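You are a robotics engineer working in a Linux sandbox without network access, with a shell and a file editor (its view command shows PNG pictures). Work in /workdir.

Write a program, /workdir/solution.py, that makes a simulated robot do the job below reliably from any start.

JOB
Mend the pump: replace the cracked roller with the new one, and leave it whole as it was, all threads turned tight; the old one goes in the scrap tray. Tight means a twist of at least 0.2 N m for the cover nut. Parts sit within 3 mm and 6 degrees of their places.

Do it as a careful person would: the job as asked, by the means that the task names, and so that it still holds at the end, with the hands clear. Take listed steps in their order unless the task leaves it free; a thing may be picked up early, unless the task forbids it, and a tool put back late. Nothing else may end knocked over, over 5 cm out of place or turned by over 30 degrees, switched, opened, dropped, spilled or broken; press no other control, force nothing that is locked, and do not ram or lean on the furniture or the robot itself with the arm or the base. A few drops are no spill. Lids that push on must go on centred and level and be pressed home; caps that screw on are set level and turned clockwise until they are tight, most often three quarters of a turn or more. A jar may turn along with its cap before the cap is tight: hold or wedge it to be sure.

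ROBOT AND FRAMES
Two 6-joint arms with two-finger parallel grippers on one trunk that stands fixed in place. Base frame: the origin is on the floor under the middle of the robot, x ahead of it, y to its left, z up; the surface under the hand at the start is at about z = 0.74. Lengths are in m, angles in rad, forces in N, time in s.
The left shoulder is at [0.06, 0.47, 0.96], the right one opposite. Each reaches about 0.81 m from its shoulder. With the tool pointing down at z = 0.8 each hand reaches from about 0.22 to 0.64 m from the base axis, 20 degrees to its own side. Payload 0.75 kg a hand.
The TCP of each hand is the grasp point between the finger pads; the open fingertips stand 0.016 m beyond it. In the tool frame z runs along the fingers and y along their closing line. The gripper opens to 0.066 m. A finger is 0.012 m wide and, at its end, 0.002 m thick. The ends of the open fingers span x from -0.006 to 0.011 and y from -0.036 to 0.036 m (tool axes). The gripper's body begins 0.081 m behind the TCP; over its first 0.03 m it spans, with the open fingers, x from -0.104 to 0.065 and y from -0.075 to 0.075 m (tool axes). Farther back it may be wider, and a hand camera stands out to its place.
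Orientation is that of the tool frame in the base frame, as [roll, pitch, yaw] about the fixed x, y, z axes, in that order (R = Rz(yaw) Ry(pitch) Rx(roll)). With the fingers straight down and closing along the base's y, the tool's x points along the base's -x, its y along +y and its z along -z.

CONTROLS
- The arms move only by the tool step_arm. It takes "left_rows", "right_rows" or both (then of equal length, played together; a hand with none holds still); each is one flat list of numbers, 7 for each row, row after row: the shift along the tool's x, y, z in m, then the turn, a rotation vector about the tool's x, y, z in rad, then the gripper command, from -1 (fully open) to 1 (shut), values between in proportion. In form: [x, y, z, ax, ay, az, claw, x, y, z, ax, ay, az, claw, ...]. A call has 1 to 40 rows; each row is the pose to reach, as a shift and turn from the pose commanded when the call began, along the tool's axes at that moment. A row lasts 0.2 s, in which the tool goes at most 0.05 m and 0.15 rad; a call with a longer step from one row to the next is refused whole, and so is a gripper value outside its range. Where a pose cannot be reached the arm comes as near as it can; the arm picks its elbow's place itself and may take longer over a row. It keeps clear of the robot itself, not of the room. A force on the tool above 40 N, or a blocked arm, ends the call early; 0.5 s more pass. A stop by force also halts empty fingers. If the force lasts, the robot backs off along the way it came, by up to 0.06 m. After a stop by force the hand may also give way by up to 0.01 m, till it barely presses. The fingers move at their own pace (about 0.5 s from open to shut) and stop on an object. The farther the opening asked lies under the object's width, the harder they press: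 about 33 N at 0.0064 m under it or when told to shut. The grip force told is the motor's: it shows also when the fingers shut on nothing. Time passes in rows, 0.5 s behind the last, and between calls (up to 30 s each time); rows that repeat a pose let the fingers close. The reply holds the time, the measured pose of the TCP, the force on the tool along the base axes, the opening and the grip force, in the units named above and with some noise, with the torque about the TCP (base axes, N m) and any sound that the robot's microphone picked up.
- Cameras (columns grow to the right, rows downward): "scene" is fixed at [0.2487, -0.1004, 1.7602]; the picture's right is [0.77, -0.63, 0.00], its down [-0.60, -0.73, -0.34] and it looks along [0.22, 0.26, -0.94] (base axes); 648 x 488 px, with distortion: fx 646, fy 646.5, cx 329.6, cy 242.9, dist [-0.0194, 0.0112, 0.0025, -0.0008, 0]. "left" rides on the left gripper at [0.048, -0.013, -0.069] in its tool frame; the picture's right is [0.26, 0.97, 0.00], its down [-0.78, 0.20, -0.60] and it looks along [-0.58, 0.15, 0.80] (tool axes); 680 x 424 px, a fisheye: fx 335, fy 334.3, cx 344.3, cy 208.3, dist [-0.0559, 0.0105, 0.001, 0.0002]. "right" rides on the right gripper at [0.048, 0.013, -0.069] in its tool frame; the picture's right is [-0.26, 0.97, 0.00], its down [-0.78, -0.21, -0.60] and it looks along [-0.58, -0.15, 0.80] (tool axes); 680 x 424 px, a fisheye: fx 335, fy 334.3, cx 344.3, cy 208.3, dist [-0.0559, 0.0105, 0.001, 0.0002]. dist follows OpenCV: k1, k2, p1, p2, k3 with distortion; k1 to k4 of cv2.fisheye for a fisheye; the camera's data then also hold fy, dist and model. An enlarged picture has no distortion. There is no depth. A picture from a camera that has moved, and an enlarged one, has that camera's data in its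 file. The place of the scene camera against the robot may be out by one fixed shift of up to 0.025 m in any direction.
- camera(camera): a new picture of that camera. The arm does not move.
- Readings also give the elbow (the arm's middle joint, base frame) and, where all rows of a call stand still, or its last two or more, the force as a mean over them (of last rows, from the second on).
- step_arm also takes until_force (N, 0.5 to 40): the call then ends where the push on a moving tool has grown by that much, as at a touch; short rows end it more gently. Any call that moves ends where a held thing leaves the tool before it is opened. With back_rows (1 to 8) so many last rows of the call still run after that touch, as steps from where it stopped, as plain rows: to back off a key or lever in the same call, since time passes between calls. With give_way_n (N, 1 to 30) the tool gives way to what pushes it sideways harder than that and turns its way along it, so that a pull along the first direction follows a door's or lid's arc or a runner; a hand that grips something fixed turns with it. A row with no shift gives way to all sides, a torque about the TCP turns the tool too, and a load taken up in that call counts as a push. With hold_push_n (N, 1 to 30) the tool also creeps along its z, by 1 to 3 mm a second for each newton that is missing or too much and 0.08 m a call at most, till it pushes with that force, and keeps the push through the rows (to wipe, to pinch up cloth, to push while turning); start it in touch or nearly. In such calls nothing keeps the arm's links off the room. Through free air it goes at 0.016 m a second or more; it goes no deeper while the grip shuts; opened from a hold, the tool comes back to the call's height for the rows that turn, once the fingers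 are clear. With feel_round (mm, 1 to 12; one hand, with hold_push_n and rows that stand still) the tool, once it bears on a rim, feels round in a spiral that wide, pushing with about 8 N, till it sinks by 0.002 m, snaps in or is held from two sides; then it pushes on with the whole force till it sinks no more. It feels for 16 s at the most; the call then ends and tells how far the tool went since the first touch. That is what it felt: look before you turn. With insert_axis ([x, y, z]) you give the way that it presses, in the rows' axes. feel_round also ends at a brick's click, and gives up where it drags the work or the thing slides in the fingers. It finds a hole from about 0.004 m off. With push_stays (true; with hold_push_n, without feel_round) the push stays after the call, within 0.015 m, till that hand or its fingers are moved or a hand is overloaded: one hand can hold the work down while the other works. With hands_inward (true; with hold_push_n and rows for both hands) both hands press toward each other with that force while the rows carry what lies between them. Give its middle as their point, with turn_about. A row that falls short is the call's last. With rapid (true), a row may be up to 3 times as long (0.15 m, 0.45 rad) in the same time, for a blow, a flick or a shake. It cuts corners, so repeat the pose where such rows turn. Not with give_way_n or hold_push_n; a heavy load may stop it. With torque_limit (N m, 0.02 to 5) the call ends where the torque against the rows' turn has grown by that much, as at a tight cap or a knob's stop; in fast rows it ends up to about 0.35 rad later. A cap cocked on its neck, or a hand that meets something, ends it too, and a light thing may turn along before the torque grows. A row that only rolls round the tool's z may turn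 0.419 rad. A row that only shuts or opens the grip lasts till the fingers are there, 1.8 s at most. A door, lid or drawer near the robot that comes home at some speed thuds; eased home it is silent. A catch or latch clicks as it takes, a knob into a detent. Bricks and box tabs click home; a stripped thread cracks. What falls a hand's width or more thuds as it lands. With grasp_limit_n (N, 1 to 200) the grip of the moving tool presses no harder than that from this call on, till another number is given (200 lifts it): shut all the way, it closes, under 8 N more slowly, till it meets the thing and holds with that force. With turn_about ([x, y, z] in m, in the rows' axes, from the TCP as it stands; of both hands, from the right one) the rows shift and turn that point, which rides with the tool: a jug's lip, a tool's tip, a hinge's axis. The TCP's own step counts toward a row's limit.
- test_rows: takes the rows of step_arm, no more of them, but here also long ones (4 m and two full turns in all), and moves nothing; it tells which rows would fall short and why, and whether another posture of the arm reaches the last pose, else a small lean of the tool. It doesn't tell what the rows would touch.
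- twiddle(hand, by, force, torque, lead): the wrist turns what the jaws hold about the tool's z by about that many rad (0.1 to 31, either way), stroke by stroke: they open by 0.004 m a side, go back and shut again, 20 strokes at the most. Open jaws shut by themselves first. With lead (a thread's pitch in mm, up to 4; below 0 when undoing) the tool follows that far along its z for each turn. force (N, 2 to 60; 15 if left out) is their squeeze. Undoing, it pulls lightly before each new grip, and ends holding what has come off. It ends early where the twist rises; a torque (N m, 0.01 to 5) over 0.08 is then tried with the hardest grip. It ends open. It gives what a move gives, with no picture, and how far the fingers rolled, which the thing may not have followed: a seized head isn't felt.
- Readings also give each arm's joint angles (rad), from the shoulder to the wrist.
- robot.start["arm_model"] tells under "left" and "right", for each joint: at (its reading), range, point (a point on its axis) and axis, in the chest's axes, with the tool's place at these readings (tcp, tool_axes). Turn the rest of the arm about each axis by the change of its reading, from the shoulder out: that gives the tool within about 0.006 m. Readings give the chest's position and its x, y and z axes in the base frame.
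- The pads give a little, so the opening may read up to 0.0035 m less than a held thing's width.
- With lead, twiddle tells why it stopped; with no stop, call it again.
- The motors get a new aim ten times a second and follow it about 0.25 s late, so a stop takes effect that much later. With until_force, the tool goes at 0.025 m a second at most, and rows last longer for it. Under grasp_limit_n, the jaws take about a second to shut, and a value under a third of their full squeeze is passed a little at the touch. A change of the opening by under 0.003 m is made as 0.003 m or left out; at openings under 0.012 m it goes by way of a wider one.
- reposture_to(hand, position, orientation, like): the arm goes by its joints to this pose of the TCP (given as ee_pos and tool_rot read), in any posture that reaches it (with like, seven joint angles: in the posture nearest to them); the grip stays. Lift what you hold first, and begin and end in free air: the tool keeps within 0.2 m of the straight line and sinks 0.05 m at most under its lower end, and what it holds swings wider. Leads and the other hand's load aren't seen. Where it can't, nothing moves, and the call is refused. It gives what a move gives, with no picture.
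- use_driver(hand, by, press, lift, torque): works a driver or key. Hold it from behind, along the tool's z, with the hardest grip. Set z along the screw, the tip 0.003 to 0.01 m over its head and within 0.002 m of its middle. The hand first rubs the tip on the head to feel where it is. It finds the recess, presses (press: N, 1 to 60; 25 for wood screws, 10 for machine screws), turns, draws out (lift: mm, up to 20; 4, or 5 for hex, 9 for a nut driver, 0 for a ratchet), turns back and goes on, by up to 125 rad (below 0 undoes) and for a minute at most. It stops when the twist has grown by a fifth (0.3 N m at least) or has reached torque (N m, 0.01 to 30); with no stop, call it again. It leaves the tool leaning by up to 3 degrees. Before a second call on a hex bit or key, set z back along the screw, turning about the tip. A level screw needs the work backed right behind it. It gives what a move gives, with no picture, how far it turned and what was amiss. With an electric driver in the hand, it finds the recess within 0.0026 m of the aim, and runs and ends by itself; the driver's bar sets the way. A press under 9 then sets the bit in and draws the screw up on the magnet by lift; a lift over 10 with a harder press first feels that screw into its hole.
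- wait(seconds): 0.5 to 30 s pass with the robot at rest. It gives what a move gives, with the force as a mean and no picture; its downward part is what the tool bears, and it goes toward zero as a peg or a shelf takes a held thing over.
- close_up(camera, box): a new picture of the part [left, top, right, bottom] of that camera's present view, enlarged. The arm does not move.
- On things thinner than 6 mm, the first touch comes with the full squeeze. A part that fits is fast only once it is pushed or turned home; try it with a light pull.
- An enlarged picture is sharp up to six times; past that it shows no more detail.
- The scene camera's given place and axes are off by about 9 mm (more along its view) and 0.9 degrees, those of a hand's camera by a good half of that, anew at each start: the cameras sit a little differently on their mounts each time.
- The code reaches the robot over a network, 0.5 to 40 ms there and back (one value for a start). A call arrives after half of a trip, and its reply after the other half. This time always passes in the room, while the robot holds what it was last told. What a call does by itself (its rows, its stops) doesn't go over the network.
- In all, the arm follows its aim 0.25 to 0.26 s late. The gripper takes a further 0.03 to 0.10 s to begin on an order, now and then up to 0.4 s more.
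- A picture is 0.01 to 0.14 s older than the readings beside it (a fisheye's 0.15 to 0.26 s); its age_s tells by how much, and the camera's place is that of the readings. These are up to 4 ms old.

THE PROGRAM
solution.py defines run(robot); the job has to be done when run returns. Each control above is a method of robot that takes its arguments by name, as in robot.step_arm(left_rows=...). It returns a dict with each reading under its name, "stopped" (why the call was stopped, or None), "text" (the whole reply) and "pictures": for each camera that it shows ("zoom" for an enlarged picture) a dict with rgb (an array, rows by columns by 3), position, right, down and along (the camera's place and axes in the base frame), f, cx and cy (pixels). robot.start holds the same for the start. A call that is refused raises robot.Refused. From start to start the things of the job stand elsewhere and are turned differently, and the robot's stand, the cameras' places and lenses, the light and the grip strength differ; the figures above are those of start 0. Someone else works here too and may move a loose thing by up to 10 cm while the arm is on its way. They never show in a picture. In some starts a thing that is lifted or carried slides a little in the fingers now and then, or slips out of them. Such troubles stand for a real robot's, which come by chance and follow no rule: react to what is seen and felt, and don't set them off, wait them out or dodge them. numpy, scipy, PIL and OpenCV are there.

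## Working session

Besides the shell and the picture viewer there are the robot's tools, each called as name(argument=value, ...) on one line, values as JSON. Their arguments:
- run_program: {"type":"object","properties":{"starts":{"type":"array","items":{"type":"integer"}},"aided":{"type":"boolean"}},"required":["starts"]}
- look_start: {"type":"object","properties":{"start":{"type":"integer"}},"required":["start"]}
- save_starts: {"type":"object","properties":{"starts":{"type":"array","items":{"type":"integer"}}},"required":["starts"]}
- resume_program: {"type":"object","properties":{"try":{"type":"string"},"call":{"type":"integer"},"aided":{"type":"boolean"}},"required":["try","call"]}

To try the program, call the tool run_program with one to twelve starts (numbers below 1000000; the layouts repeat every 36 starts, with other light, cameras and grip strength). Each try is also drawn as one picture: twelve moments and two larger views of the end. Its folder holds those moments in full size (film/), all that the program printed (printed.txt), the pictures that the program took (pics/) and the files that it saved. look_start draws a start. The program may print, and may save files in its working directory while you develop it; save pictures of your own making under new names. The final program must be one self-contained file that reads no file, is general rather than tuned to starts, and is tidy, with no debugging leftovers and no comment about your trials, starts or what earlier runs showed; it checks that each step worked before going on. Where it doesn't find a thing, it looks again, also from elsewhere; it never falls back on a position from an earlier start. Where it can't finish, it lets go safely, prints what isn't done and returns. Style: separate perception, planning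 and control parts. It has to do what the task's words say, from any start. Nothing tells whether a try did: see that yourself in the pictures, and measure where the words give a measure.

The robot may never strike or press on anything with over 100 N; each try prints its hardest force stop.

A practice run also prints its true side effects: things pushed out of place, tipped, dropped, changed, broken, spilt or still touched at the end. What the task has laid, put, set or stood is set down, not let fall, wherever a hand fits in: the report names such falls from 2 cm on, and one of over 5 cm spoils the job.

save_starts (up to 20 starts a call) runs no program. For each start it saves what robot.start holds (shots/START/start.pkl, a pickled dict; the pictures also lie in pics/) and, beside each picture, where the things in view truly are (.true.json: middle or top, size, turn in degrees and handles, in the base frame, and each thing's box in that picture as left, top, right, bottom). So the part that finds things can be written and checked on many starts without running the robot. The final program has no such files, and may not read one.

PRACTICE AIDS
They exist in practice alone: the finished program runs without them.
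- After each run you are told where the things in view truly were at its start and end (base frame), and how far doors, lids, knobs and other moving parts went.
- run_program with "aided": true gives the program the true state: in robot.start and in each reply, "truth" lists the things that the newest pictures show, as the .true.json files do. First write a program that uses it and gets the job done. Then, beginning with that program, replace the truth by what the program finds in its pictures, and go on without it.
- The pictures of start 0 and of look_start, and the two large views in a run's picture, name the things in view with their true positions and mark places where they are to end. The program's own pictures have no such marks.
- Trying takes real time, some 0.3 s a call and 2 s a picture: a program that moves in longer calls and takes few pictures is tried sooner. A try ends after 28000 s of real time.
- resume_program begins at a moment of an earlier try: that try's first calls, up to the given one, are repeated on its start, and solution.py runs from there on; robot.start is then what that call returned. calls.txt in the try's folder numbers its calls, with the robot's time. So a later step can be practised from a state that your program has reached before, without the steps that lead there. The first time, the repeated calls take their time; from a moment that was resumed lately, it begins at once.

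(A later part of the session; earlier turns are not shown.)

```bash
cd /workdir; cat src/c_fit.py src/c_search.py src/d_calib.py
```

```text
# ============================================================================ perception: pictures and contours

class View:
    """One picture with its lens and the pose of its camera (x right, y down, z ahead)."""

    def __init__(self, picture, pose=None):
        self.rgb = np.asarray(picture["rgb"], np.float32)
        self.smooth = cv2.GaussianBlur(self.rgb, (0, 0), 0.8)
        self.pose = pose or camera_pose(picture)
        self.focal = np.array([picture["f"], picture.get("fy", picture["f"])], float)
        self.centre = np.array([picture["cx"], picture["cy"]], float) - PIXEL_MIDDLE
        self.model, self.dist = picture.get("model"), np.asarray(picture.get("dist", np.zeros(5)), float)
        self.size = np.array(self.rgb.shape[1::-1])

    def project(self, points):
        """Pixels of points; far outside the picture for those that the lens cannot see."""
        local = (np.asarray(points, float) - self.pose.p) @ self.pose.R
        xy = local[..., :2] / np.maximum(local[..., 2:], 1e-6)
        r = np.maximum(np.linalg.norm(xy, axis=-1, keepdims=True), 1e-9)
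        if self.model == "fisheye":
            theta = np.arctan(r)
            xy = xy / r * theta * np.polyval([*self.dist[3::-1], 1], theta ** 2)
            xy = np.where(theta > FISHEYE_RIM, 1e3, xy)
        elif self.model:
            k1, k2, p1, p2 = self.dist[:4]
            x, y = xy[..., :1], xy[..., 1:]
            skew = np.concatenate([2 * p1 * x * y + p2 * (r ** 2 + 2 * x ** 2),
                                   2 * p2 * x * y + p1 * (r ** 2 + 2 * y ** 2)], axis=-1)
            xy = np.where(r > 1.2, 1e3, xy * (1 + k1 * r ** 2 + k2 * r ** 4) + skew)
        return xy * self.focal + self.centre

    def inside(self, pixels, margin=2):
        return np.all((pixels >= margin) & (pixels <= self.size - 1 - margin), axis=-1)

    def colours(self, pixels):
        """Colours at a 2-D array of pixels."""
        grid = np.clip(pixels, -10, 5000).astype(np.float32)
        return cv2.remap(self.smooth, grid[..., 0], grid[..., 1], cv2.INTER_LINEAR, borderMode=cv2.BORDER_REPLICATE)


PIXEL_MIDDLE = 0.5
FISHEYE_RIM = 58 * DEG


def camera_pose(picture):
    axes = np.column_stack([picture["right"], picture["down"], picture["along"]])
    return Pose(picture["position"], rot(rotvec(axes)))


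def cast(bodies, eye, rays, skip=None):
    """Distance to the first solid along each ray, and its material.

    skip is (body, numbers): for each ray, the one solid of that body that it passes through.
    """
    depth, material = np.full(len(rays), np.inf), np.zeros(len(rays), int)
    for body in bodies:
        start, local = body.pose.inverse()(eye) / MM, rays @ body.pose.R
        for number, solid in enumerate(body.solids):
            if solid.colour == "glass":
                continue
            t = solid.hit(start, local) * MM
            nearer = t < depth
            if skip is not None and body is skip[0]:
                nearer &= skip[1] != number
            depth[nearer], material[nearer] = t[nearer], MATERIALS.index(solid.colour)
    return depth, material


@dataclass
class Contour:
    """Visible contour points of a body (in its frame) and the step in colour expected across each."""
    points: np.ndarray
    normals: np.ndarray
    step: np.ndarray
    weight: np.ndarray

    def __getitem__(self, chosen):
        return Contour(*(values[chosen] for values in vars(self).values()))

    def __len__(self):
        return len(self.points)


def visible_contour(body, others, view):
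    eye = view.pose.p
    local_eye = body.pose.inverse()(eye) / MM
    pieces = [(k, s, *s.edges(local_eye)) for k, s in enumerate(body.solids) if s.weight]
    points, normals = (np.concatenate([piece[i] for piece in pieces]) for i in (2, 3))
    number, own, weight, shade = np.vstack([
        np.tile([k, MATERIALS.index(s.colour), s.weight, getattr(s, "shade", 0)], (len(p), 1))
        for k, s, p, _ in pieces]).T
    number, own, points = number.astype(int), own.astype(int), points * MM
    probes = body.pose(points + 0.4 * MM * normals) - eye
    depth, behind = cast([body, *others], eye, unit(probes), (body, number))
    step = np.where(shade[:, None], shade[:, None] * PALETTE[MATERIALS.index("white")], PALETTE[own] - PALETTE[behind])
    strength = np.linalg.norm(step, axis=1)
    on_board = (behind == 0) & (PALETTE[own].sum(axis=1) > 250)
    step[on_board] -= 0.7 * step[on_board].mean(axis=1, keepdims=True)
    keep = (depth > np.linalg.norm(probes, axis=1) - 1.5 * MM) & (strength > 55)
    keep &= ((behind != MATERIALS.index("unknown")) | (shade != 0)) & view.inside(view.project(body.pose(points)), 4)
    return Contour(points, normals, unit(step), weight)[keep]


def image_frame(contour, pose, view):
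    """Pixels of the contour points and their outward normals in the picture."""
    points = pose(contour.points)
    along = np.cross(contour.normals @ pose.R.T, unit(points - view.pose.p))
    pixels = view.project(points)
    tangent = unit(view.project(points + 1e-5 * along) - pixels)
    normal = np.column_stack([tangent[:, 1], -tangent[:, 0]])
    outward = view.project(pose(contour.points + 1e-5 * contour.normals)) - pixels
    return pixels, normal * np.sign(np.sum(normal * outward, axis=1))[:, None]


def edge_responses(contour, pixels, normals, view, reach):
    """For each point, how well the picture steps as expected, from reach pixels inside to reach outside."""
    offsets = np.arange(-reach - 1, reach + 1.01, 0.5)
    spots = pixels[:, None] + offsets[:, None] * normals[:, None]
    tangents = (normals[:, ::-1] * (1, -1))[:, None]
    colours = sum(view.colours(spots + side * tangents) for side in (-1.2, 0, 1.2)) / 3
    profile = np.einsum("nkc,nc->nk", colours, contour.step)
    slope = (profile[:, :-2] - profile[:, 2:]) * view.inside(spots[:, 1:-1], 1)
    return offsets[1:-1], slope / (colours.mean(axis=(1, 2))[:, None] + 25)


def find_edges(contour, pixels, normals, view, reach):
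    """Offsets in pixels to the best edge near each point, and how far each can be trusted (0 to 1)."""
    offsets, response = edge_responses(contour, pixels, normals, view, reach)
    middle = response[:, 1:-1]
    peaks = (middle >= response[:, :-2]) & (middle > response[:, 2:]) & (middle > 0)
    score = np.where(peaks, np.sqrt(np.maximum(middle, 0)) * np.exp(-0.5 * (offsets[1:-1] / reach) ** 2), 0)
    rows, best = np.arange(len(pixels)), score.argmax(axis=1) + 1
    before, peak, after = (response[rows, best + i] for i in (-1, 0, 1))
    fine = 0.25 * (before - after) / np.minimum(before - 2 * peak + after, -1e-9)
    trust = np.clip((peak - 0.012) / 0.05, 0, 1) * (score.max(axis=1) > 0)
    return offsets[best] + np.clip(fine, -0.25, 0.25), trust


@dataclass
class Fit:
    """A fitted pose, the share of the contour that was found, and the uncertainty (shift, turn)."""
    pose: Pose
    share: float
    count: int
    change: np.ndarray
    covariance: np.ndarray

    def surprise(self, doubt):
        """How unlikely the change is for this doubt: the square of so many standard deviations."""
        return float(self.change @ np.linalg.solve(doubt, self.change))


def fit_body(body, others, views, doubt, pivot, reaches):
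    """Move a body till its contour lies on the edges in the views.

    doubt is the covariance of its given pose at the pivot; reaches are the search ranges of the
    rounds, in pixels of a hand camera's plain picture.
    """
    stiffness = np.linalg.inv(doubt)
    change, result = np.zeros(6), Fit(body.pose, 0.0, 0, np.zeros(6), doubt)
    for reach in reaches:
        moved = Body(body.solids, nudged(body.pose, change, pivot))
        rows = []
        for view in views:
            contour = visible_contour(moved, others, view)
            if len(contour) < 5:
                continue
            scale = max(1.0, view.focal[0] / 335) ** (1.0 if reach > 3 else 0.5)
            pixels, normals = image_frame(contour, moved.pose, view)
            offsets, trust = find_edges(contour, pixels, normals, view, math.ceil(reach * scale))
            slopes = [np.sum((view.project(nudged(body.pose, change + d, pivot)(contour.points)) - pixels) * normals, 1)
                      for d in np.eye(6) * 1e-5]
            slopes = np.column_stack(slopes) / 1e-5
            trust = trust * (np.abs(slopes).max(axis=1) < 1e6)
            rows.append(np.column_stack([slopes / scale, offsets / scale, trust, contour.weight]))
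        if not rows:
            return result
        rows = np.vstack(rows)
        slopes, (offsets, trust, weight) = rows[:, :6], rows[:, 6:].T
        step, noise = np.zeros(6), EDGE_NOISE * max(1.0, reach / 4)
        for width in np.geomspace(reach, max(0.5, reach / 6), 8):
            w = trust * weight / (1 + ((offsets - slopes @ step) / width) ** 2) ** 2 / noise ** 2
            information = slopes.T @ (slopes * w[:, None]) + stiffness
            step = np.linalg.solve(information, slopes.T @ (w * offsets) - stiffness @ change)
        change = change + step
        good = (np.abs(offsets - slopes @ step) * weight < 1.0) & (trust > 0.1)
        result = Fit(nudged(body.pose, change, pivot), float(np.average(good, weights=weight)), int(good.sum()),
                     change, np.linalg.inv(information))
    return result


EDGE_NOISE = 1.0


# ============================================================================ perception: searching the bench by colour

CELL = 3 * MM
GRID = np.stack(np.meshgrid(np.arange(0.12, 0.78, CELL), np.arange(-0.36, 0.66, CELL), indexing="ij"), axis=-1)
BOARD_COLOUR = np.array([85.0, 115.0, 145.0])


def cell_points(height):
    return np.dstack([GRID, np.full(GRID.shape[:2], height)])


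def tints(view):
    """How much each pixel belongs to each class of colour, with the blue board as the white balance."""
    rgb = view.smooth + 3
    bluish = (rgb[..., 2] - rgb[..., 0] > 0.11 * rgb.sum(axis=2)) & (rgb.sum(axis=2) > 150)
    if bluish.sum() > 2000:
        rgb = rgb * (BOARD_COLOUR / np.percentile(rgb[bluish], 60, axis=0)).astype(np.float32)
    light = rgb.sum(axis=2) / BOARD_COLOUR.sum()
    r, g, b = np.moveaxis(rgb / rgb.sum(axis=2, keepdims=True), 2, 0)
    board = ramp(b - r, 0.09, 0.12) * ramp(light, 0.25, 0.35)
    grey = ramp(np.abs(b - r), 0.14, 0.09)
    yellow = ramp(g - b, 0.14, 0.2) * ramp(r - g, -0.02, 0.02)
    return {"board": board,
            "light": grey * ramp(light, 0.72, 0.95),
            "dark": ramp(light, 0.8, 0.62) * (1 - board) * ramp(r - b, 0.2, 0.1),
            "red": ramp(r - g, 0.17, 0.24),
            "brown": ramp(r - b, 0.1, 0.17) * ramp(r - g, 0.24, 0.17) * ramp(r - g, 0.02, 0.05) * (1 - yellow),
            "yellow": yellow}


def open_pixels(view, hiders):
    """The part of a picture that the lens shows and that none of these bodies hides."""
    columns, rows = np.meshgrid(np.arange(view.size[0]), np.arange(view.size[1]))
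    seen = np.hypot(columns - view.centre[0], rows - view.centre[1]) < 0.92 * view.focal[0] * FISHEYE_RIM
    hidden = np.zeros(seen.shape, np.uint8)
    for body in hiders:
        for solid in body.solids:
            if isinstance(solid, (Prism, Hull)):
                pixels = view.project(body.pose(solid.skin() * MM))
                pixels = pixels[np.abs(pixels).max(axis=1) < 2000].astype(np.int32)
                if len(pixels):
                    cv2.fillConvexPoly(hidden, cv2.convexHull(pixels), 1)
    return seen & (cv2.dilate(hidden, np.ones((5, 5), np.uint8)) == 0)


class Chart:
    """The tints of one view laid out on the bench's grid: 1 for yes, -1 for no, 0 where hidden."""

    def __init__(self, view, level, hiders):
        self.view, self.level, self.pixels = view, level, {}
        seen = open_pixels(view, hiders)
        self.votes = {name: ((2 * tint - 1) * seen).astype(np.float32) for name, tint in tints(view).items()}

    def layer(self, tint, height):
        if height not in self.pixels:
            pixels = self.view.project(cell_points(self.level + height * MM))
            self.pixels[height] = np.clip(pixels, -10, 5000).astype(np.float32)
        return cv2.remap(self.votes[tint], self.pixels[height], None, cv2.INTER_LINEAR)

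    def vote(self, tint, points):
        pixels = np.clip(self.view.project(points), -10, 5000).astype(np.float32)
        return float(cv2.remap(self.votes[tint], pixels[None], None, cv2.INTER_LINEAR).mean())

    def match(self, kind, bonus=0.0, count=1):
        """The best places for a thing of this kind, as (score, pose); bonus is added to the map of scores."""
        layers = [np.max([probe.sign * self.layer(probe.tint, z) for z in probe.heights], axis=0)
                  for probe in kind.probes]
        yaws = np.arange(0, math.pi, CELL * 2 / (kind.radius * MM)) if kind.symmetry == math.pi else [0.0]
        scores = np.zeros((len(yaws), *GRID.shape[:2]), np.float32)
        for score, yaw in zip(scores, yaws):
            for probe, layer in zip(kind.probes, layers):
                cells = np.round(probe.points @ rot_z(yaw)[:2, :2].T * MM / CELL).astype(int)
                half = np.abs(cells).max()
                padded = np.pad(layer, half)
                for i, j in cells + half:
                    score += padded[i:i + layer.shape[0], j:j + layer.shape[1]] / (len(cells) * len(layers))
        best, found = scores.max(axis=0), []
        ranking = cv2.GaussianBlur(best, (0, 0), 0.8) + bonus
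        for _ in range(count):
            i, j = np.unravel_index(ranking.argmax(), ranking.shape)
            found.append((float(best[i, j]), Pose([*GRID[i, j], self.level], rot_z(yaws[scores[:, i, j].argmax()]))))
            ranking = ranking - 9 * (np.linalg.norm(GRID - GRID[i, j], axis=2) < 20 * MM)
        return found


# ============================================================================ perception: where the hands truly are

BOARD_LEVEL = 0.75


class Calibration:
    """A Kalman filter over the errors of both arms and cameras and the place of the pump.

    For each arm: six joint offsets, the sag of three joints and six errors of the camera's mount.
    For the pump: x, y, z and yaw.
    """
    ARM = {"left": slice(0, 15), "right": slice(15, 30)}
    PUMP = slice(30, 34)
    FINGERTIP = np.array([0.0, 0.0, 10 * MM])
    LOCAL_DOUBT = spread(0.5 * MM, 0.12 * DEG)

    def __init__(self, chains):
        self.chains, self.mounts = chains, {}
        arm = np.diag(np.array([1.5 * DEG] * 6 + [0.02] * 3 + [0.3 * MM] * 3 + [0.4 * DEG] * 3) ** 2)
        self.state, self.doubt = np.zeros(34), np.zeros((34, 34))
        self.state[32], self.doubt[32, 32] = BOARD_LEVEL, (6 * MM) ** 2
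        for part in self.ARM.values():
            self.doubt[part, part] = arm

    def joint_errors(self, side, q, state=None):
        values = (self.state if state is None else state)[self.ARM[side]]
        lever = self.chains[side].forward(q)[1][2]
        errors = values[:6].copy()
        errors[[1, 2, 4]] += values[6:9] * (lever[[1, 2, 4]] - np.sign(lever[[1, 2, 4]]) * (0.45, 0.3, 0))
        return errors

    def tool(self, side, q, state=None):
        return self.chains[side].forward(q + self.joint_errors(side, q, state))[0]

    def camera(self, side, q, state=None):
        values = (self.state if state is None else state)[self.ARM[side]]
        return self.tool(side, q, state) @ nudged(self.mounts[side], values[9:], self.FINGERTIP)

    def pump(self, state=None):
        *place, yaw = (self.state if state is None else state)[self.PUMP]
        return Pose(place, rot_z(yaw))

    def doubt_pump(self, shift, turn, pose=None):
        """Allow for the pump having moved by about so much, from where it was or from this pose."""
        if pose:
            self.state = np.concatenate([self.state[:30], pose.p[:2], [self.state[32], pose.yaw]])
        self.doubt = self.doubt + np.diag(np.concatenate([np.zeros(30), [shift, shift, 0, turn]]) ** 2)

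    def expectation(self, side, q, pivot):
        """How the pump's seeming pose depends on the state, and the doubt about that pose."""
        camera, pump = self.camera(side, q), self.pump()
        local = pump.inverse()(pivot)
        slopes = np.zeros((6, 34))
        for k in np.r_[self.ARM[side], self.PUMP]:
            state = self.state + 1e-5 * (np.arange(34) == k)
            seeming = camera @ self.camera(side, q, state).inverse() @ self.pump(state)
            slopes[:, k] = np.concatenate([seeming(local) - pivot, rotvec(seeming.R @ pump.R.T)]) / 1e-5
        return slopes, slopes @ self.doubt @ slopes.T + self.LOCAL_DOUBT

    def learn(self, slopes, expected, fit):
        gain = self.doubt @ slopes.T @ np.linalg.inv(expected)
        self.state = self.state + gain @ fit.change
        self.doubt = self.doubt - gain @ (expected - fit.covariance) @ gain.T


def fit_mount(views, opening):
    """Where the camera truly sits on the gripper, from the fingertips in its views (posed in the tool frame)."""
    fingers = Body(finger_ridges(opening))
    eye = views[0].pose
    tries = [fit_body(Body(fingers.solids, Pose(shift)), [], views, spread(5 * MM, 0.4 * DEG), eye.p,
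                      (14, 10, 6, 4, 2, 2))
             for shift in [np.zeros(3)] + [eye.R @ d * 4.5 * MM for d in np.vstack([np.eye(3)[:2], -np.eye(3)[:2]])]]
    best = max(tries, key=lambda fit: fit.count)
    return best.pose.inverse() @ eye, best
```

```bash
cd /workdir; cat src/e_scene.py
```

```text
# ============================================================================ perception: what lies where

PUMP, BENCH = "pump", "bench"
LANDMARKS = (NUT, COVER, CAP)
PADS = np.array([0.0, 0.0, 9 * MM])
PLAINLY = 0.72


class Mishap(Exception):
    """A step did not go as planned."""


@dataclass(eq=False)
class Part:
    """A loose thing, with its pose in the frame of its bearer: the pump, the bench, an arm or None (unknown).

    seat is its place in the pump, entry the height at which it meets its pin or stud on the way
    there, and heading the side of it, in its own frame, on which the hand's camera is to be.
    """
    name: str
    kind: Kind
    seat: Pose = None
    entry: float = 0.0
    heading: float = 270 * DEG
    bearer: object = None
    pose: Pose = None

    def __post_init__(self):
        self.standing = self.kind

    @property
    def lying(self):
        return self.kind is not self.standing

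    @property
    def lost(self):
        return self.bearer is None and self.pose is not None

    @property
    def flat_sided(self):
        return self.kind.symmetry == math.pi

    def square_up(self):
        """The fingers centre a held thing between them, and turn one with flat sides in line with them."""
        turn = wrap(self.pose.inverse().yaw - self.heading, math.pi) if self.flat_sided else 0.0
        self.pose = self.pose.shifted(self.pose.p * (0, -1, 0)) @ Pose().spun(turn)

    def fitted(self):
        self.kind, self.bearer, self.pose = self.standing, PUMP, self.seat
        return self


def spot(x, y, z):
    return Pose(np.array([x, y, z]) * MM)


def rounds(doubt, view, point):
    """Search ranges for a fit, from wide enough for this doubt down to two pixels."""
    pixels = 3 * math.sqrt(np.linalg.eigvalsh(doubt[:3, :3]).max()) * view.focal[0] / norm(point - view.pose.p)
    first = float(np.clip(pixels, 8, 22))
    return (first, *np.geomspace(first, 2, 4 + int(first / 6)), 2)


class Scene:
    """What is known of the pump, its parts and the bare board. The see_ methods read the newest picture."""

    def __init__(self, robot, calibration):
        self.robot, self.calibration = robot, calibration
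        self.arm = self.view = self.pump = None
        self.pump_shift = np.zeros(3)
        self.floor = np.zeros(GRID.shape[:2], np.float32)
        self.nuts = [Part(f"{name} cover nut", NUT, spot(side * STUD_X, 0, 100), STUD_TOP * MM, math.pi).fitted()
                     for name, side in (("left", -1), ("right", 1))]
        self.cover = Part("cover", COVER, spot(0, 0, 95), STUD_TOP * MM, math.pi).fitted()
        self.cap = Part("shaft cap", CAP, spot(0, 0, 133), SHAFT_TOP * MM).fitted()
        self.plate = Part("roller plate", PLATE, spot(0, 0, 112), SHAFT_TOP * MM).fitted()
        self.spare = Part("new roller", ROLLER, entry=PIN_TOP * MM)
        self.cracked = Part("cracked roller", CRACKED_ROLLER, entry=PIN_TOP * MM)
        self.tray = Part("scrap tray", TRAY)
        self.parts = [*self.nuts, self.cover, self.cap, self.plate, self.spare, self.cracked, self.tray]

    @property
    def level(self):
        return self.calibration.pump().p[2]

    @property
    def pump_height(self):
        """The top of the pump, with any lost part taken to be in it."""
        return max([SHAFT_TOP * MM] + [(part.seat if part.lost else part.pose).p[2] + part.kind.height * MM
                                       for part in self.parts if part.bearer == PUMP or part.lost and part.seat])

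    def frame(self, bearer):
        return self.pump if bearer == PUMP else Pose() if bearer == BENCH else bearer.pose

    def pose_of(self, part):
        return self.frame(part.bearer) @ part.pose

    def put(self, part, bearer, pose):
        part.bearer, part.pose = bearer, self.frame(bearer).inverse() @ pose

    def held_by(self, arm):
        return next((part for part in self.parts if part.bearer is arm), None)

    def pump_solids(self, but=None):
        """The drive and what sits in it; the shiny parts, which have play, only hide things."""
        return DRIVE.solids + [replace(prism.moved(*part.pose.p / MM), weight=prism.weight * (part.kind in LANDMARKS))
                               for part in self.parts for prism in part.kind.prisms
                               if part.bearer == PUMP and part is not but]

    def loose_bodies(self, bearers, but=None):
        return [Body(part.kind.solids, self.pose_of(part)) for part in self.parts
                if part.bearer in bearers and part is not but]

    def fingers(self):
        return Body(finger_hulls(self.arm.opening), self.arm.pose)

    def hiders(self, but=None):
        pump = [Body(self.pump_solids(but), self.pump)] if self.pump else []
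        return [self.fingers(), *pump, *self.loose_bodies((BENCH, self.arm), but)]

    def see_mount(self, arm, earlier):
        """Find how the camera sits on the hand; tells how well the fingertips showed.

        They show best against the lightest background of this picture and the earlier ones, which it joins.
        """
        picture = self.robot.close_up(camera=arm.side, box=[180, 40, 510, 370])["pictures"]["zoom"]
        earlier.append(picture["rgb"])
        view = View({**picture, "rgb": np.max(earlier, axis=0)}, arm.read_pose.inverse() @ camera_pose(picture))
        mount, fit = fit_mount([view], arm.opening)
        return fit.share, mount

    def look(self, arm, aside=None):
        """Take a picture and tell whether the pump shows in it. aside is a part whose place in it is in doubt."""
        picture = self.robot.camera(camera=arm.side)["pictures"][arm.side]
        self.arm, self.view = arm, View(picture, self.calibration.camera(arm.side, arm.q))
        seen = self.see_pump(aside)
        if self.pump:
            votes = Chart(self.view, self.level, self.hiders()).layer("board", 0)
            near = np.linalg.norm(GRID - self.view.pose.p[:2], axis=2) < 1.3 * (self.view.pose.p[2] - self.level)
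            self.floor = np.where(near & (np.abs(votes) > 0.5), votes, self.floor)
        return seen

    def see_pump(self, aside):
        """Fit the pump where it stood; if it is not there, wherever its colours show."""
        calibration = self.calibration
        state, doubt = calibration.state, calibration.doubt
        for shift, turn, pose in self.pump_guesses():
            calibration.doubt_pump(shift, turn, pose)
            if self.fit_pump(aside, 200 if pose else 60):
                return True
            calibration.state, calibration.doubt = state, doubt
        return False

    def pump_guesses(self):
        if self.pump:
            yield 0.7 * MM, 0.5 * DEG, None
            yield 5 * MM, 3 * DEG, None
        yaw = self.pump.yaw if self.pump else -math.pi / 2
        chart = Chart(self.view, self.level, [self.fingers(), *self.loose_bodies((self.arm,))])
        for score, pose in chart.match(DRIVE, count=2):
            if score > 0.25:
                yield 15 * MM, 6 * DEG, Pose(pose.p, rot_z(yaw + wrap(pose.yaw - yaw, math.pi)))

    def fit_pump(self, aside, least):
        arm, view, guess = self.arm, self.view, self.calibration.pump()
        pivot = guess((0, 0, 0.1))
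        slopes, doubt = self.calibration.expectation(arm.side, arm.q, pivot)
        others = [self.fingers(), *self.loose_bodies((BENCH, arm))]
        if aside and aside.bearer == PUMP:
            others.append(Body(aside.kind.solids, guess @ aside.pose))
        fit = fit_body(Body(self.pump_solids(aside), guess), others, [view], doubt, pivot, rounds(doubt, view, pivot))
        if fit.share < 0.68 or fit.count < least or fit.surprise(doubt) > 35:
            return False
        self.calibration.learn(slopes, doubt, fit)
        seen = view.pose.inverse() @ fit.pose
        view.pose = self.calibration.camera(arm.side, arm.q)
        self.pump = view.pose @ seen
        return True

    def fit_part(self, part, pose, doubt, pivot, least=0.6):
        """The fit of a part that shows near this pose or, more plainly, somewhat farther off; else None."""
        symmetry = part.kind.symmetry
        turnable = (part.lying or 0 < symmetry < math.pi) and part.bearer in (BENCH, None)
        turns = np.arange(-5, 5) * symmetry / 10 if turnable else [0]
        hiders = self.hiders(part)
        for doubt, least in ((doubt, least), (9 * doubt, PLAINLY)):
            fit = max((fit_body(Body(part.kind.solids, pose.spun(turn)), hiders, [self.view], doubt, pivot,
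                                rounds(doubt, self.view, pivot)) for turn in turns), key=lambda fit: fit.count)
            if fit.share > least and fit.count >= 20 and fit.surprise(doubt) < 30:
                return fit
        return None

    def fit_resting(self, part, pose, least=0.6):
        top = pose((0, 0, part.kind.height * MM))
        slack = 1.5 * MM + 0.015 * norm(top - self.view.pose.p)
        doubt = spread(np.array([slack, slack, 1.2 * MM]), np.array([0.3, 0.3, 4]) * DEG)
        return self.fit_part(part, Pose([*pose.p[:2], self.level], rot_z(pose.yaw)), doubt, top, least)

    def fit_anywhere(self, part):
        """Search the picture for a thing on the board; one that has been lost may lie on its side."""
        chart, was = Chart(self.view, self.level, self.hiders(part)), part.kind
        for part.kind in filter(None, (part.standing, part.pose and part.standing.lying)):
            fits = [self.fit_resting(part, pose, PLAINLY)
                    for score, pose in chart.match(part.kind, self.board() - 1.0, count=5)
                    if score > (0.65 if part.lying else 0.4)]
            fits = [fit for fit in fits if fit and fit.count >= 60]
            if fits:
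                return max(fits, key=lambda fit: fit.count)
        part.kind = was
        return None

    def see_on_bench(self, part):
        """Measure the place of a thing on the board, even if it has been moved or has fallen."""
        known = part.bearer == BENCH
        fit = known and self.fit_resting(part, part.pose) or self.fit_anywhere(part)
        if fit:
            turn = wrap(part.pose.yaw - fit.pose.yaw) if known else 0.0
            self.put(part, BENCH, fit.pose.spun(turn - wrap(turn, part.kind.symmetry) if part.kind.symmetry else 0))
        return bool(fit)

    def see_scrap(self):
        """Whether the cracked roller's brown shows in the tray."""
        brown = Chart(self.view, self.level, [self.fingers()]).layer("brown", 22) > 0.3
        inside = TRAY.solids[0].distance(self.tray.pose.inverse()(cell_points(self.level)[brown]) / MM) < 0
        if inside.sum() * CELL ** 2 > (12 * MM) ** 2:
            self.cracked.bearer = self.tray
        return self.cracked.bearer is self.tray

    def see_loose(self, part):
        return self.see_on_bench(part) or (part is self.cracked and self.see_scrap())

    def see_in_hand(self, part):
        """Measure how a thing sits in the fingers."""
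        part.square_up()
        tool, twist = self.arm.pose, 0.05 if part.flat_sided else 1.2
        doubt = spread(np.array([1.5, 0.5, 1.5]) * MM, np.array([0.7, 2, twist]) * DEG, tool.R)
        fit = self.fit_part(part, self.pose_of(part), doubt, tool(PADS))
        if fit:
            self.put(part, self.arm, fit.pose)
        return bool(fit)

    def see_on_pump(self, part):
        """How far a part lies from its seat, along the pump's axes; None if it does not show there."""
        pose = self.pose_of(part)
        doubt = spread(np.array([0.8, 0.8, 2.5]) * MM, np.array([0.7, 0.7, 2]) * DEG)
        fit = self.fit_part(part, pose, doubt, pose((0, 0, part.kind.height * MM)))
        return fit and self.pump.inverse()(fit.pose.p) - part.seat.p

    def see_rollers(self):
        """Find how the rotor stands and which of its rollers is the worn, brown one."""
        chart = Chart(self.view, self.level, [self.fingers()])
        face = np.column_stack([circle(7.5, 12), np.full(12, 112)])

        def likeness(turn):
            return np.mean([chart.vote(tint, self.pump((face + (*pin, 0)) * MM @ rot_z(turn).T))
                            for tint, pin in zip(("brown", "light", "light"), PINS)])

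        turn = max(np.arange(-180, 180, 3) * DEG, key=likeness)
        if likeness(turn) < 0.4:
            return False
        kinds = (CRACKED_ROLLER, ROLLER, ROLLER)
        rotor = [solid.moved(*pin, 82) for kind, pin in zip(kinds, PINS) for solid in kind.solids]
        fit = fit_body(Body(rotor, self.pump @ Pose().spun(turn)), [self.fingers(), Body(DRIVE.solids, self.pump)],
                       [self.view], spread(0.5 * MM, np.array([0.1, 0.1, 6]) * DEG), self.pump((0, 0, 0.112)),
                       (12, 8, 5, 3, 2, 2))
        if fit.share < 0.6:
            return False
        rotor = Pose().spun((self.pump.inverse() @ fit.pose).yaw)
        self.cracked.seat, *sound = (rotor @ spot(*pin, 82) for pin in PINS)
        self.spare.seat = self.cracked.fitted().seat
        self.parts += [Part("roller", ROLLER, seat).fitted() for seat in sound]
        self.plate.seat = self.plate.seat.spun(wrap(rotor.yaw, PLATE.symmetry))
        return True

    def board(self):
        """The cells of the grid that lie on the board."""
        bare = ndimage.binary_opening(self.floor > 0, iterations=3)
        labels, count = ndimage.label(bare)
        sizes = ndimage.sum(bare, labels, np.arange(count + 1))
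        cells = np.argwhere(sizes[labels] > 0.1 * sizes.max())[:, ::-1].astype(np.int32)
        board = np.zeros(bare.shape, np.uint8)
        if len(cells):
            cv2.fillConvexPoly(board, cv2.convexHull(cells), 1)
        return board > 0
```

```bash
cd /workdir; cat src/f_plan.py src/g_arm.py
```

```text
# ============================================================================ planning

SPARE_REACH = 13 * MM
MOST_TOW, NEAR_ITS_PLACE = 75 * MM, 28 * MM
GRIPPER_BODY, TRUNK_REACH = (0, 0, -90 * MM), 0.25
HOVER = 40 * MM
STROKE = 60 * DEG
STEEP = 38 * DEG
VIEWPOINTS = {
    "left": [(0.27, 0.17, 180), (0.42, 0.40, 90), (0.27, 0.02, 180), (0.27, 0.36, 180), (0.48, 0.22, 90),
             (0.42, 0.14, -90)],
    "right": [(0.27, -0.02, 180), (0.42, -0.12, -90), (0.27, -0.15, 180)],
}
REST = {"left": Pose((0.30, 0.42, 1.08), upright(math.pi)), "right": Pose((0.30, -0.35, 1.08), upright(math.pi))}
# From strict to lax: gap to the neighbours, room for the hand, distance from the shoulder, may overhang the board.
PARKING_DEMANDS = [(24 * MM, 8 * MM, 0.53, False), (16 * MM, 5 * MM, 0.56, False), (10 * MM, 3 * MM, 0.63, False),
                   (10 * MM, 3 * MM, 0.63, True), (5 * MM, 1 * MM, 0.63, True)]
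ROTOR = Prism("steel", 29, 82, PIN_TOP)
CLUTTER_HEIGHT = 75 * MM


def clearance(points, bodies):
    """How far each point is from the nearest body, taking these as solid down to the board."""
    least = np.full(len(points), np.inf)
    for body in bodies:
        local = body.pose.inverse()(points) / MM
        for solid in body.solids:
            if isinstance(solid, Prism):
                aside, above = solid.distance(local), local[:, 2] - solid.top
                gap = np.where((aside > 0) & (above > 0), np.hypot(aside, above), np.maximum(aside, above))
                least = np.minimum(least, gap * MM)
    return least


def at_cells(values, points):
    """The values of a map of the bench under these points."""
    cells = np.clip(np.round((points[:, :2] - GRID[0, 0]) / CELL).astype(int), 0, np.array(values.shape) - 1)
    return values[cells[:, 0], cells[:, 1]]


def grip_pose(part, pose, heading, lean=0.0):
    """The tool's pose for holding a part that stands at pose; the hand leans about its closing line."""
    tool = Pose(pose((0, 0, part.kind.grip_level * MM)), upright(heading))
    return tool.turned(tool.R[:, 1] * lean, tool(PADS))


def end_grip(pose, heading, lean):
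    """The tool's pose for holding a lying roller near one end; the other end points along the heading."""
    heading += wrap(pose.yaw + math.pi / 2 - heading, math.pi)
    tool = Pose(pose.p + rot_z(heading) @ (-10 * MM, 0, 24 * MM), upright(heading))
    return tool.turned(tool.R[:, 1] * lean, tool(PADS))


def wide_enough(part):
    return (part.kind.width + 12) * MM


def towed(pump, nut, shift):
    """The pump's pose after one of its nuts has been moved; its other end trails like a cart's axle."""
    hitch = pump(nut.seat.p * (1, 1, 0))
    drawbar = 1.8 * (hitch - pump.p)
    return pump.turned(np.cross(drawbar, shift) * UP / (drawbar @ drawbar), hitch).shifted(shift)


class Planner:
    """Chooses poses and ways for one arm from what is known of the scene."""

    def __init__(self, arm, scene):
        self.arm, self.scene = arm, scene

    def viewpoints(self):
        return [self.within_reach(Pose((x, y, 1.05), upright((heading + turn) * DEG)))
                for turn in (0, -35) for x, y, heading in VIEWPOINTS[self.arm.side]]

    def overlook(self, part):
        """A viewpoint straight over a thing on the board."""
        place = part.pose.raised(self.scene.pump_height + 45 * MM).p
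        return Pose(place, upright(self.inward(place)))

    def inward(self, point):
        """The heading from a point to the shoulder."""
        x, y, _ = self.arm.chain.shoulder - point
        return math.atan2(y, x)

    def leaning_out(self, pose, angle, about=(0, 0, 0)):
        return pose.turned(rot_z(self.inward(pose.p)) @ (0, angle, 0), pose(about))

    def within_reach(self, pose, about=(0, 0, 0)):
        """The same place for a point of the tool, with the hand leaning as far as it must to get there."""
        poses = (self.leaning_out(pose, lean * DEG, about) for lean in np.arange(0, 45, 0.5))
        return next((pose for pose in poses if self.arm.chain.spare_reach(pose) > SPARE_REACH), pose)

    def reaches(self, pose, spare=SPARE_REACH):
        if self.arm.chain.spare_reach(pose) < spare:
            return False
        q = wrap(self.arm.joints_for(pose, self.arm.q + wrap(pose.yaw - self.arm.pose.yaw) * ROLL))
        low, high = self.arm.chain.range.T
        margin = np.array([0.1, 0.08, 0.1, 0.1, 0.1, 0.3])
        clear_of_trunk = self.arm.chain.forward(q)[0](GRIPPER_BODY)[0] > TRUNK_REACH
        return bool(clear_of_trunk and np.all((q > low + margin) & (q < high - margin)))

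    def obstacles(self, but=None):
        scene = self.scene
        return [Body([*scene.pump_solids(but), ROTOR], scene.pump), *scene.loose_bodies((BENCH,), but)]

    def hand_room(self, tool, opening, obstacles, board):
        """The least gap between the hand and the things, less what the hand may be off at that point."""
        local = hand_points(opening)
        points = tool(local)
        height = points[:, 2] - self.scene.level
        over_clutter = ~at_cells(board, points) & (local[:, 2] < -0.06)
        gaps = np.minimum(clearance(points, obstacles), np.where(over_clutter, height - CLUTTER_HEIGHT, 10 * height))
        return float(np.min(gaps - 0.04 * np.linalg.norm(local, axis=1)))

    def route(self, target):
        """Up over everything, across and straight down."""
        start, scene = self.arm.pose, self.scene
        if norm((target.p - start.p)[:2]) < 15 * MM and norm(difference(target, start)[3:]) < 12 * DEG:
            return [target]
        held = scene.held_by(self.arm)
        hang = max(18 * MM, held.pose.p[2] + 0.1 * held.kind.radius * MM) if held else 18 * MM
        level = scene.level + scene.pump_height + 22 * MM + hang
        return [self.within_reach(pose.raised(level - pose.p[2])) for pose in (start, target)
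                if pose.p[2] < level] + [target]

    def upright_grip(self, part):
        pose = self.scene.pump @ (part.pose if part.bearer == PUMP else part.seat)
        heading = pose.yaw + part.heading
        return grip_pose(part, pose, heading + math.pi * (abs(wrap(heading - self.inward(pose.p))) > 125 * DEG))

    def seat_grip(self, part):
        """The tool's pose for a part in the pump."""
        return self.within_reach(self.upright_grip(part), PADS)

    def seated(self, part):
        """The pose in which the held part is to sit in the pump, turned so that the hand has its usual heading."""
        seat = self.scene.pump @ part.seat
        turn = wrap(self.upright_grip(part).yaw - (seat @ part.pose.inverse()).yaw)
        symmetry = part.kind.symmetry
        return seat.spun(round(turn / symmetry) * symmetry if symmetry else turn)

    def grasp(self, part, pose, most_lean=24 * DEG, obstacles=None, least_room=1 * MM):
        """The best way to take a thing that stands on the board at this pose, or None."""
        obstacles, board = obstacles or self.obstacles(part), self.scene.board()
        symmetry = part.kind.symmetry
        if symmetry:
            first = pose.yaw + part.heading
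            skews = np.arange(-28, 29, 14) * DEG if part.lying else [0.0]
            turns = [(wrap(turn) + skew, skew) for turn in np.arange(0, 2 * math.pi - 0.01, symmetry) for skew in skews]
        else:
            first, turns = self.inward(pose.p), [(turn * DEG, 0.0) for turn in range(-150, 151, 6)]
        leans = [lean for lean in np.arange(-24, 25, 4) * DEG if abs(lean) <= most_lean + 1e-6]
        best, least = None, np.inf
        for cost, turn, lean in sorted((0.1 * abs(turn) + abs(skew) + 5 * abs(lean), turn, lean)
                                       for turn, skew in turns for lean in leans):
            tool = grip_pose(part, pose, first + turn, lean)
            if cost < least and self.arm.chain.spare_reach(tool) > SPARE_REACH:
                room = self.hand_room(tool, wide_enough(part), obstacles, board)
                cost += 60 * max(0.0, 8 * MM - room)
                if room > least_room and cost < least and self.reaches(tool):
                    best, least = tool, cost
        return best

    def bare_places(self, part, obstacles, gap, radius, overhang=False):
        """Poses on the bare board where a thing has this gap to its neighbours, nearest to the pump first."""
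        scene = self.scene
        room = ndimage.distance_transform_edt(scene.board() & (overhang | (scene.floor > 0))) * CELL
        skin = np.vstack([prism.skin()[::4] for prism in part.kind.prisms]) * (MM, MM, 0)
        support = skin * (0.55 if overhang else 1)
        places = cell_points(scene.level)[::3, ::3].reshape(-1, 3)
        far = np.linalg.norm((places - self.arm.chain.shoulder)[:, :2], axis=1)
        places = places[(far > 0.24) & (far < radius) & (at_cells(room, places) > 20 * MM)
                        & (clearance(places, obstacles) > gap + 10 * MM)]
        heading = part.pose.inverse().yaw if part.bearer is self.arm else part.heading
        yaws = scene.pump.yaw + np.arange(16) * math.pi / 8
        for place in places[np.argsort(np.linalg.norm(places - scene.pump.p, axis=1))]:
            for yaw in sorted(yaws, key=lambda yaw: abs(wrap(yaw + heading - self.inward(place))))[:12]:
                pose = Pose(place, rot_z(yaw))
                if at_cells(room, pose(support)).min() > 7 * MM and clearance(pose(skin), obstacles).min() > gap:
                    yield pose
                elif part.kind is not COVER:
                    break

    def parking(self, part, taker=None):
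        """Where to set a part down so that this arm can take it again, or the other arm's planner, the taker."""
        scene, board = self.scene, self.scene.board()
        obstacles = self.obstacles(part)
        if scene.cover.bearer == PUMP and part is not scene.cover:
            obstacles.append(Body(COVER.solids, self.parking(scene.cover)))
        grip = part.pose.inverse() if part.bearer is self.arm else grip_pose(part, Pose(), part.heading)
        for gap, room, radius, overhang in PARKING_DEMANDS:
            for pose in self.bare_places(part, obstacles, gap, radius, overhang):
                tool = self.within_reach(pose @ grip) if taker else pose @ grip
                if (self.arm.chain.spare_reach(tool) > SPARE_REACH
                        and angle_between(tool.axis, (pose @ grip).axis) < 12 * DEG
                        and (not taker or taker.arm.chain.spare_reach(taker.leaning_out(pose @ grip, 15 * DEG)) > 0)
                        and self.hand_room(tool.raised(4 * MM), wide_enough(part), obstacles, board) > room
                        and self.reaches(tool) and self.leaves_way(part, pose, gap)
                        and (taker or self).grasp(part, pose, 20 * DEG if taker else 0, obstacles, room)):
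                    return tool @ grip.inverse()
        raise Mishap(f"there is no room to set down the {part.name}")

    def leaves_way(self, part, pose, gap):
        """Whether the new roller can still be taken with a part set down here."""
        spare, body = self.scene.spare, Body(part.kind.solids, pose)
        if spare.bearer != BENCH or part is spare:
            return True
        if clearance(spare.pose.p[None], [body])[0] > (35 + 0.5 * part.kind.height) * MM:
            return True
        return gap < 12 * MM and bool(self.grasp(spare, spare.pose, 12 * DEG, [*self.obstacles(spare), body], 4 * MM))

    def turning_place(self, roller):
        """The tool's pose for laying a held roller where the hand can take it again leaning steeply."""
        obstacles, board = self.obstacles(roller), self.scene.board()
        for pose in self.bare_places(roller, obstacles, 20 * MM, 0.58):
            tool = pose @ roller.pose.inverse()
            tools = (tool.raised(4 * MM), end_grip(pose, tool.yaw, STEEP))
            if all(self.hand_room(each, wide_enough(roller), obstacles, board) > 5 * MM
                   and self.reaches(each) and self.reaches(each.raised(0.18)) for each in tools):
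                return tool
        raise Mishap(f"there is no room to stand up the {roller.name}")

    def scrap_pose(self, part):
        """The tool's pose that has the held thing on the tray's floor, or None if that is out of reach."""
        tray, obstacles, board = self.scene.tray.pose, self.obstacles(self.scene.tray), self.scene.board()
        grip, options = part.pose.inverse(), []
        for x, y in ((0, 0), (20, 0), (-20, 0), *mirrored((15, 10))):
            place = tray(np.array([x, y, TRAY_FLOOR]) * MM)
            for turn in np.arange(-120, 121, 30) * DEG:
                plumb = Pose(place, rot_z(self.inward(place) + turn - grip.yaw)) @ grip
                tool = self.within_reach(plumb)
                tilt = angle_between((tool @ part.pose).axis, UP)
                foot = (tool @ part.pose).p - UP * part.kind.radius * MM * math.sin(tilt)
                tool = tool.shifted((place - foot) * (0.5, 0.5, 1))
                if tilt < 32 * DEG and self.reaches(tool, SPARE_REACH / 2):
                    room = self.hand_room(tool, wide_enough(part), obstacles, board)
                    options.append((tilt + 0.05 * abs(turn) + 0.003 * math.hypot(x, y) - 40 * min(room, 8 * MM),
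                                    room, tool))
        options = [option for option in options if option[1] > 1 * MM]
        return min(options, key=lambda option: option[0])[2] if options else None

    def tow(self):
        """A nut by which to draw the pump nearer and the shift; None if the hand can stand upright on the far nut.

        The pump stays near its first place and clear of the things on the board.
        """
        scene, chain = self.scene, self.arm.chain
        (near, far), place = scene.nuts, scene.pump.p - scene.pump_shift
        if chain.spare_reach(self.upright_grip(far)) > SPARE_REACH - 7 * MM:
            return None
        room = self.hand_room(self.seat_grip(far), wide_enough(far), self.obstacles(far), scene.board())
        nut = far if room > 2 * MM else near
        way = rot_z(self.inward(scene.pose_of(nut).p))[:, 0]
        grip, rim = scene.pump.inverse() @ self.upright_grip(far), DRIVE.solids[0].skin() * (MM, MM, 0)
        things = scene.loose_bodies((BENCH,))
        gap = min(12 * MM, clearance(scene.pump(rim), things).min())
        for length in np.arange(1, MOST_TOW / MM) * MM:
            pump = towed(scene.pump, nut, length * way)
            if (chain.spare_reach(pump @ grip) > SPARE_REACH + 4 * MM or norm((pump.p - place)[:2]) > MOST_TOW
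                    or clearance(pump(rim), things).min() < gap):
                break
        return (nut, length * way) if length > 5 * MM else None

    def tow_back(self):
        """The near nut and a shift of it, away from the shoulder, that undoes the towing; None if that was slight."""
        near, shift = self.scene.nuts[0], self.scene.pump_shift
        way = rot_z(self.inward(self.scene.pose_of(near).p))[:, 0]
        return (near, -(way @ shift) * way) if way @ shift > NEAR_ITS_PLACE else None


# ============================================================================ control: one arm

FULL_OPENING = 0.066
SHUT = 0.0
SHOULDER, ROLL = np.eye(6)[[1, 5]]


class Arm:
    """Moves one hand to true poses, making up for the friction of its joints."""
    FRICTION = np.array([1.8, 12.5, 4.0, 0.8, 0.7, 1.0]) * 1e-3
    CAUTION = np.array([20.0, 20.0, 30.0, 10.0, 15.0, 40.0]) * 1e-3
    LIFT = 5.0

    def __init__(self, robot, side, calibration):
        self.robot, self.side, self.calibration = robot, side, calibration
        self.chain = calibration.chains[side]
        self.ways, self.grip = np.zeros(6), FULL_OPENING
        self.read(robot.start)
        self.aim = self.q.copy()

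    def read(self, reply):
        def value(name):
            return np.array(reply[f"{self.side}_{name}"], float)

        self.reply = reply
        self.read_pose = Pose(value("ee_pos"), Rotation.from_euler("xyz", value("tool_rot")).as_matrix())
        self.q = self.chain.inverse(self.read_pose, value("joint angles")[self.chain.used])
        self.opening, self.squeeze = float(value("gripper_width")), float(value("gripper_force"))
        self.force, self.torque = value("ft_force"), value("ft_torque")

    @property
    def pose(self):
        return self.calibration.tool(self.side, self.q)

    def joints_for(self, pose, near=None):
        """The joint readings at which the tool truly has this pose."""
        near = self.q if near is None else near
        true = self.chain.inverse(pose, near + self.calibration.joint_errors(self.side, near))
        return true - self.calibration.joint_errors(self.side, true)

    def send(self, aims, grips=None, may_stop=False, **options):
        """Play joint aims as rows and tell whether they ran to the end. After a stop the aim is where the arm rests."""
        origin = self.chain.forward(self.aim)[0].inverse()
        grips = [self.grip] * len(aims) if grips is None else grips
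        rows = []
        for aim, grip in zip(aims, grips):
            step = origin @ self.chain.forward(aim)[0]
            rows += [*step.p, *rotvec(step.R), np.clip(1 - 2 * grip / FULL_OPENING, -1, 1)]
        reply = self.robot.step_arm(**{f"{self.side}_rows": [round(float(x), 6) for x in rows]}, **options)
        self.read(reply)
        stopped = reply["stopped"] or ("out of reach" if "out of reach" in reply["text"] else None)
        self.aim, self.grip = (self.q if stopped else aims[-1]).copy(), grips[-1]
        if stopped and not may_stop:
            raise Mishap(stopped)
        return not stopped

    def line(self, target, step):
        """Joint readings along a straight line to the target, eased in and out.

        The wrist rolls the way that stays inside its range.
        """
        start, q = self.pose, self.q
        tilt = rotvec(swing(start.axis, target.axis))
        tilted = Pose(target.p, rot(tilt) @ start.R)
        roll = wrap(self.joints_for(target)[5]) - self.joints_for(tilted)[5]
        count = max(1, math.ceil(max(norm(target.p - start.p) / step, math.hypot(norm(tilt), roll) / 0.13)))
        weights = np.ones(count) if count < 3 else np.concatenate([[0.5], np.ones(count - 1), [0.5]])
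        path = []
        for part in np.cumsum(weights) / weights.sum():
            q = self.joints_for(Pose(start.p + part * (target.p - start.p), rot(part * tilt) @ start.R), q)
            path.append(q + part * roll * ROLL)
        return path

    def against_friction(self, path):
        """Aims that lead each joint by its friction the way that it has to go."""
        turning_point, aims = self.q, []
        for q in path:
            ahead = (q - turning_point) * self.ways > 0
            going = ahead | (np.abs(q - turning_point) > 0.7e-3)
            self.ways = np.where(going, np.sign(q - turning_point), self.ways)
            turning_point = np.where(going, q, turning_point)
            aims.append(q + self.ways * self.FRICTION)
        return aims

    def follow(self, path, rest=1, free=True):
        """Go along a path. In free air, further rows are reckoned from where the joints have come to rest."""
        aims = self.against_friction(path)
        aims = [*self.steps_to(aims[0])[:-1], *aims, *aims[-1:] * rest]
        for first in range(0, len(aims), 40):
            self.send(aims[first:first + 40])
        if free and rest:
            self.aim = self.q + self.ways * self.FRICTION

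    def steps_to(self, aim):
        gap = difference(self.chain.forward(aim)[0], self.chain.forward(self.aim)[0])
        count = math.ceil(max(norm(gap[:3]) / 0.03, norm(gap[3:]) / 0.14, 1))
        return list(np.linspace(self.aim, aim, count + 1)[1:])

    def move(self, target, step=0.03, rest=2, free=True):
        self.follow(self.line(target, step), rest, free)

    def settle(self, target, within=0.6 * MM, height=1.5 * MM, patience=4):
        """Go to a pose and correct till the readings agree with it; after some tries, less will do."""
        change = difference(target, self.pose)
        if norm(change[:3]) > 5 * MM or norm(change[3:]) > 2 * DEG:
            self.move(target, 0.012)
        scale = 1 / np.array([within, within, height, 0.8 * DEG, 0.8 * DEG, 0.8 * DEG])
        for allowed in (*np.ones(patience), *np.geomspace(1.2, 4.5, 8)):
            miss = difference(target, self.pose) * scale
            if max(norm(miss[:2]), abs(miss[2]), norm(miss[3:])) < allowed:
                return
            slopes = self.chain.forward(self.q)[1] * scale[:, None]
            change = np.linalg.solve(slopes.T @ slopes + np.diag(self.CAUTION ** -2), slopes.T @ miss)
            self.follow([self.q + 0.85 * change])
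        raise Mishap("the hand does not get to its place")

    def swung(self, q, height):
        """These joint readings, with the hand so much higher by a turn of the shoulder alone."""
        return q + SHOULDER * height / self.chain.forward(q)[1][2, 1]

    def sink(self, depth):
        """Lower the hand by the shoulder alone, so that its way does not depend on which joints stick."""
        rows = max(1, math.ceil(depth / (2.5 * MM)))
        self.follow(np.linspace(self.q, self.swung(self.q, -depth), rows + 1)[1:], free=False)

    def drag(self, shift):
        """Move a heavy thing sideways, lifting a little; the aim goes on ahead while the hand stays behind."""
        goal, ahead, way = self.pose.p + shift, self.pose, unit(shift)
        while (goal - self.pose.p) @ way > 1 * MM and norm(ahead.p - self.pose.p) < 45 * MM:
            lift = np.clip(0.25 * (self.force[2] + self.LIFT), -1.5, 3) * MM
            ahead = ahead.shifted(4 * MM * way + lift * UP)
            if not self.send(self.against_friction([self.joints_for(ahead)]), may_stop=True):
                return

    def slack(self):
        """The aim at which no joint pushes either way."""
        self.ways = np.zeros(6)
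        return self.q

    def set_grip(self, opening, rows=1):
        self.send([self.aim] * rows, [opening] * rows)

    def let_go(self, opening):
        """Take the strain off, then open."""
        aims = self.steps_to(self.slack())
        self.send(aims + aims[-1:] * 3, [self.grip] * (len(aims) + 1) + [opening] * 2, may_stop=True)
        if self.opening < opening - 3 * MM:
            self.set_grip(opening, 3)
```

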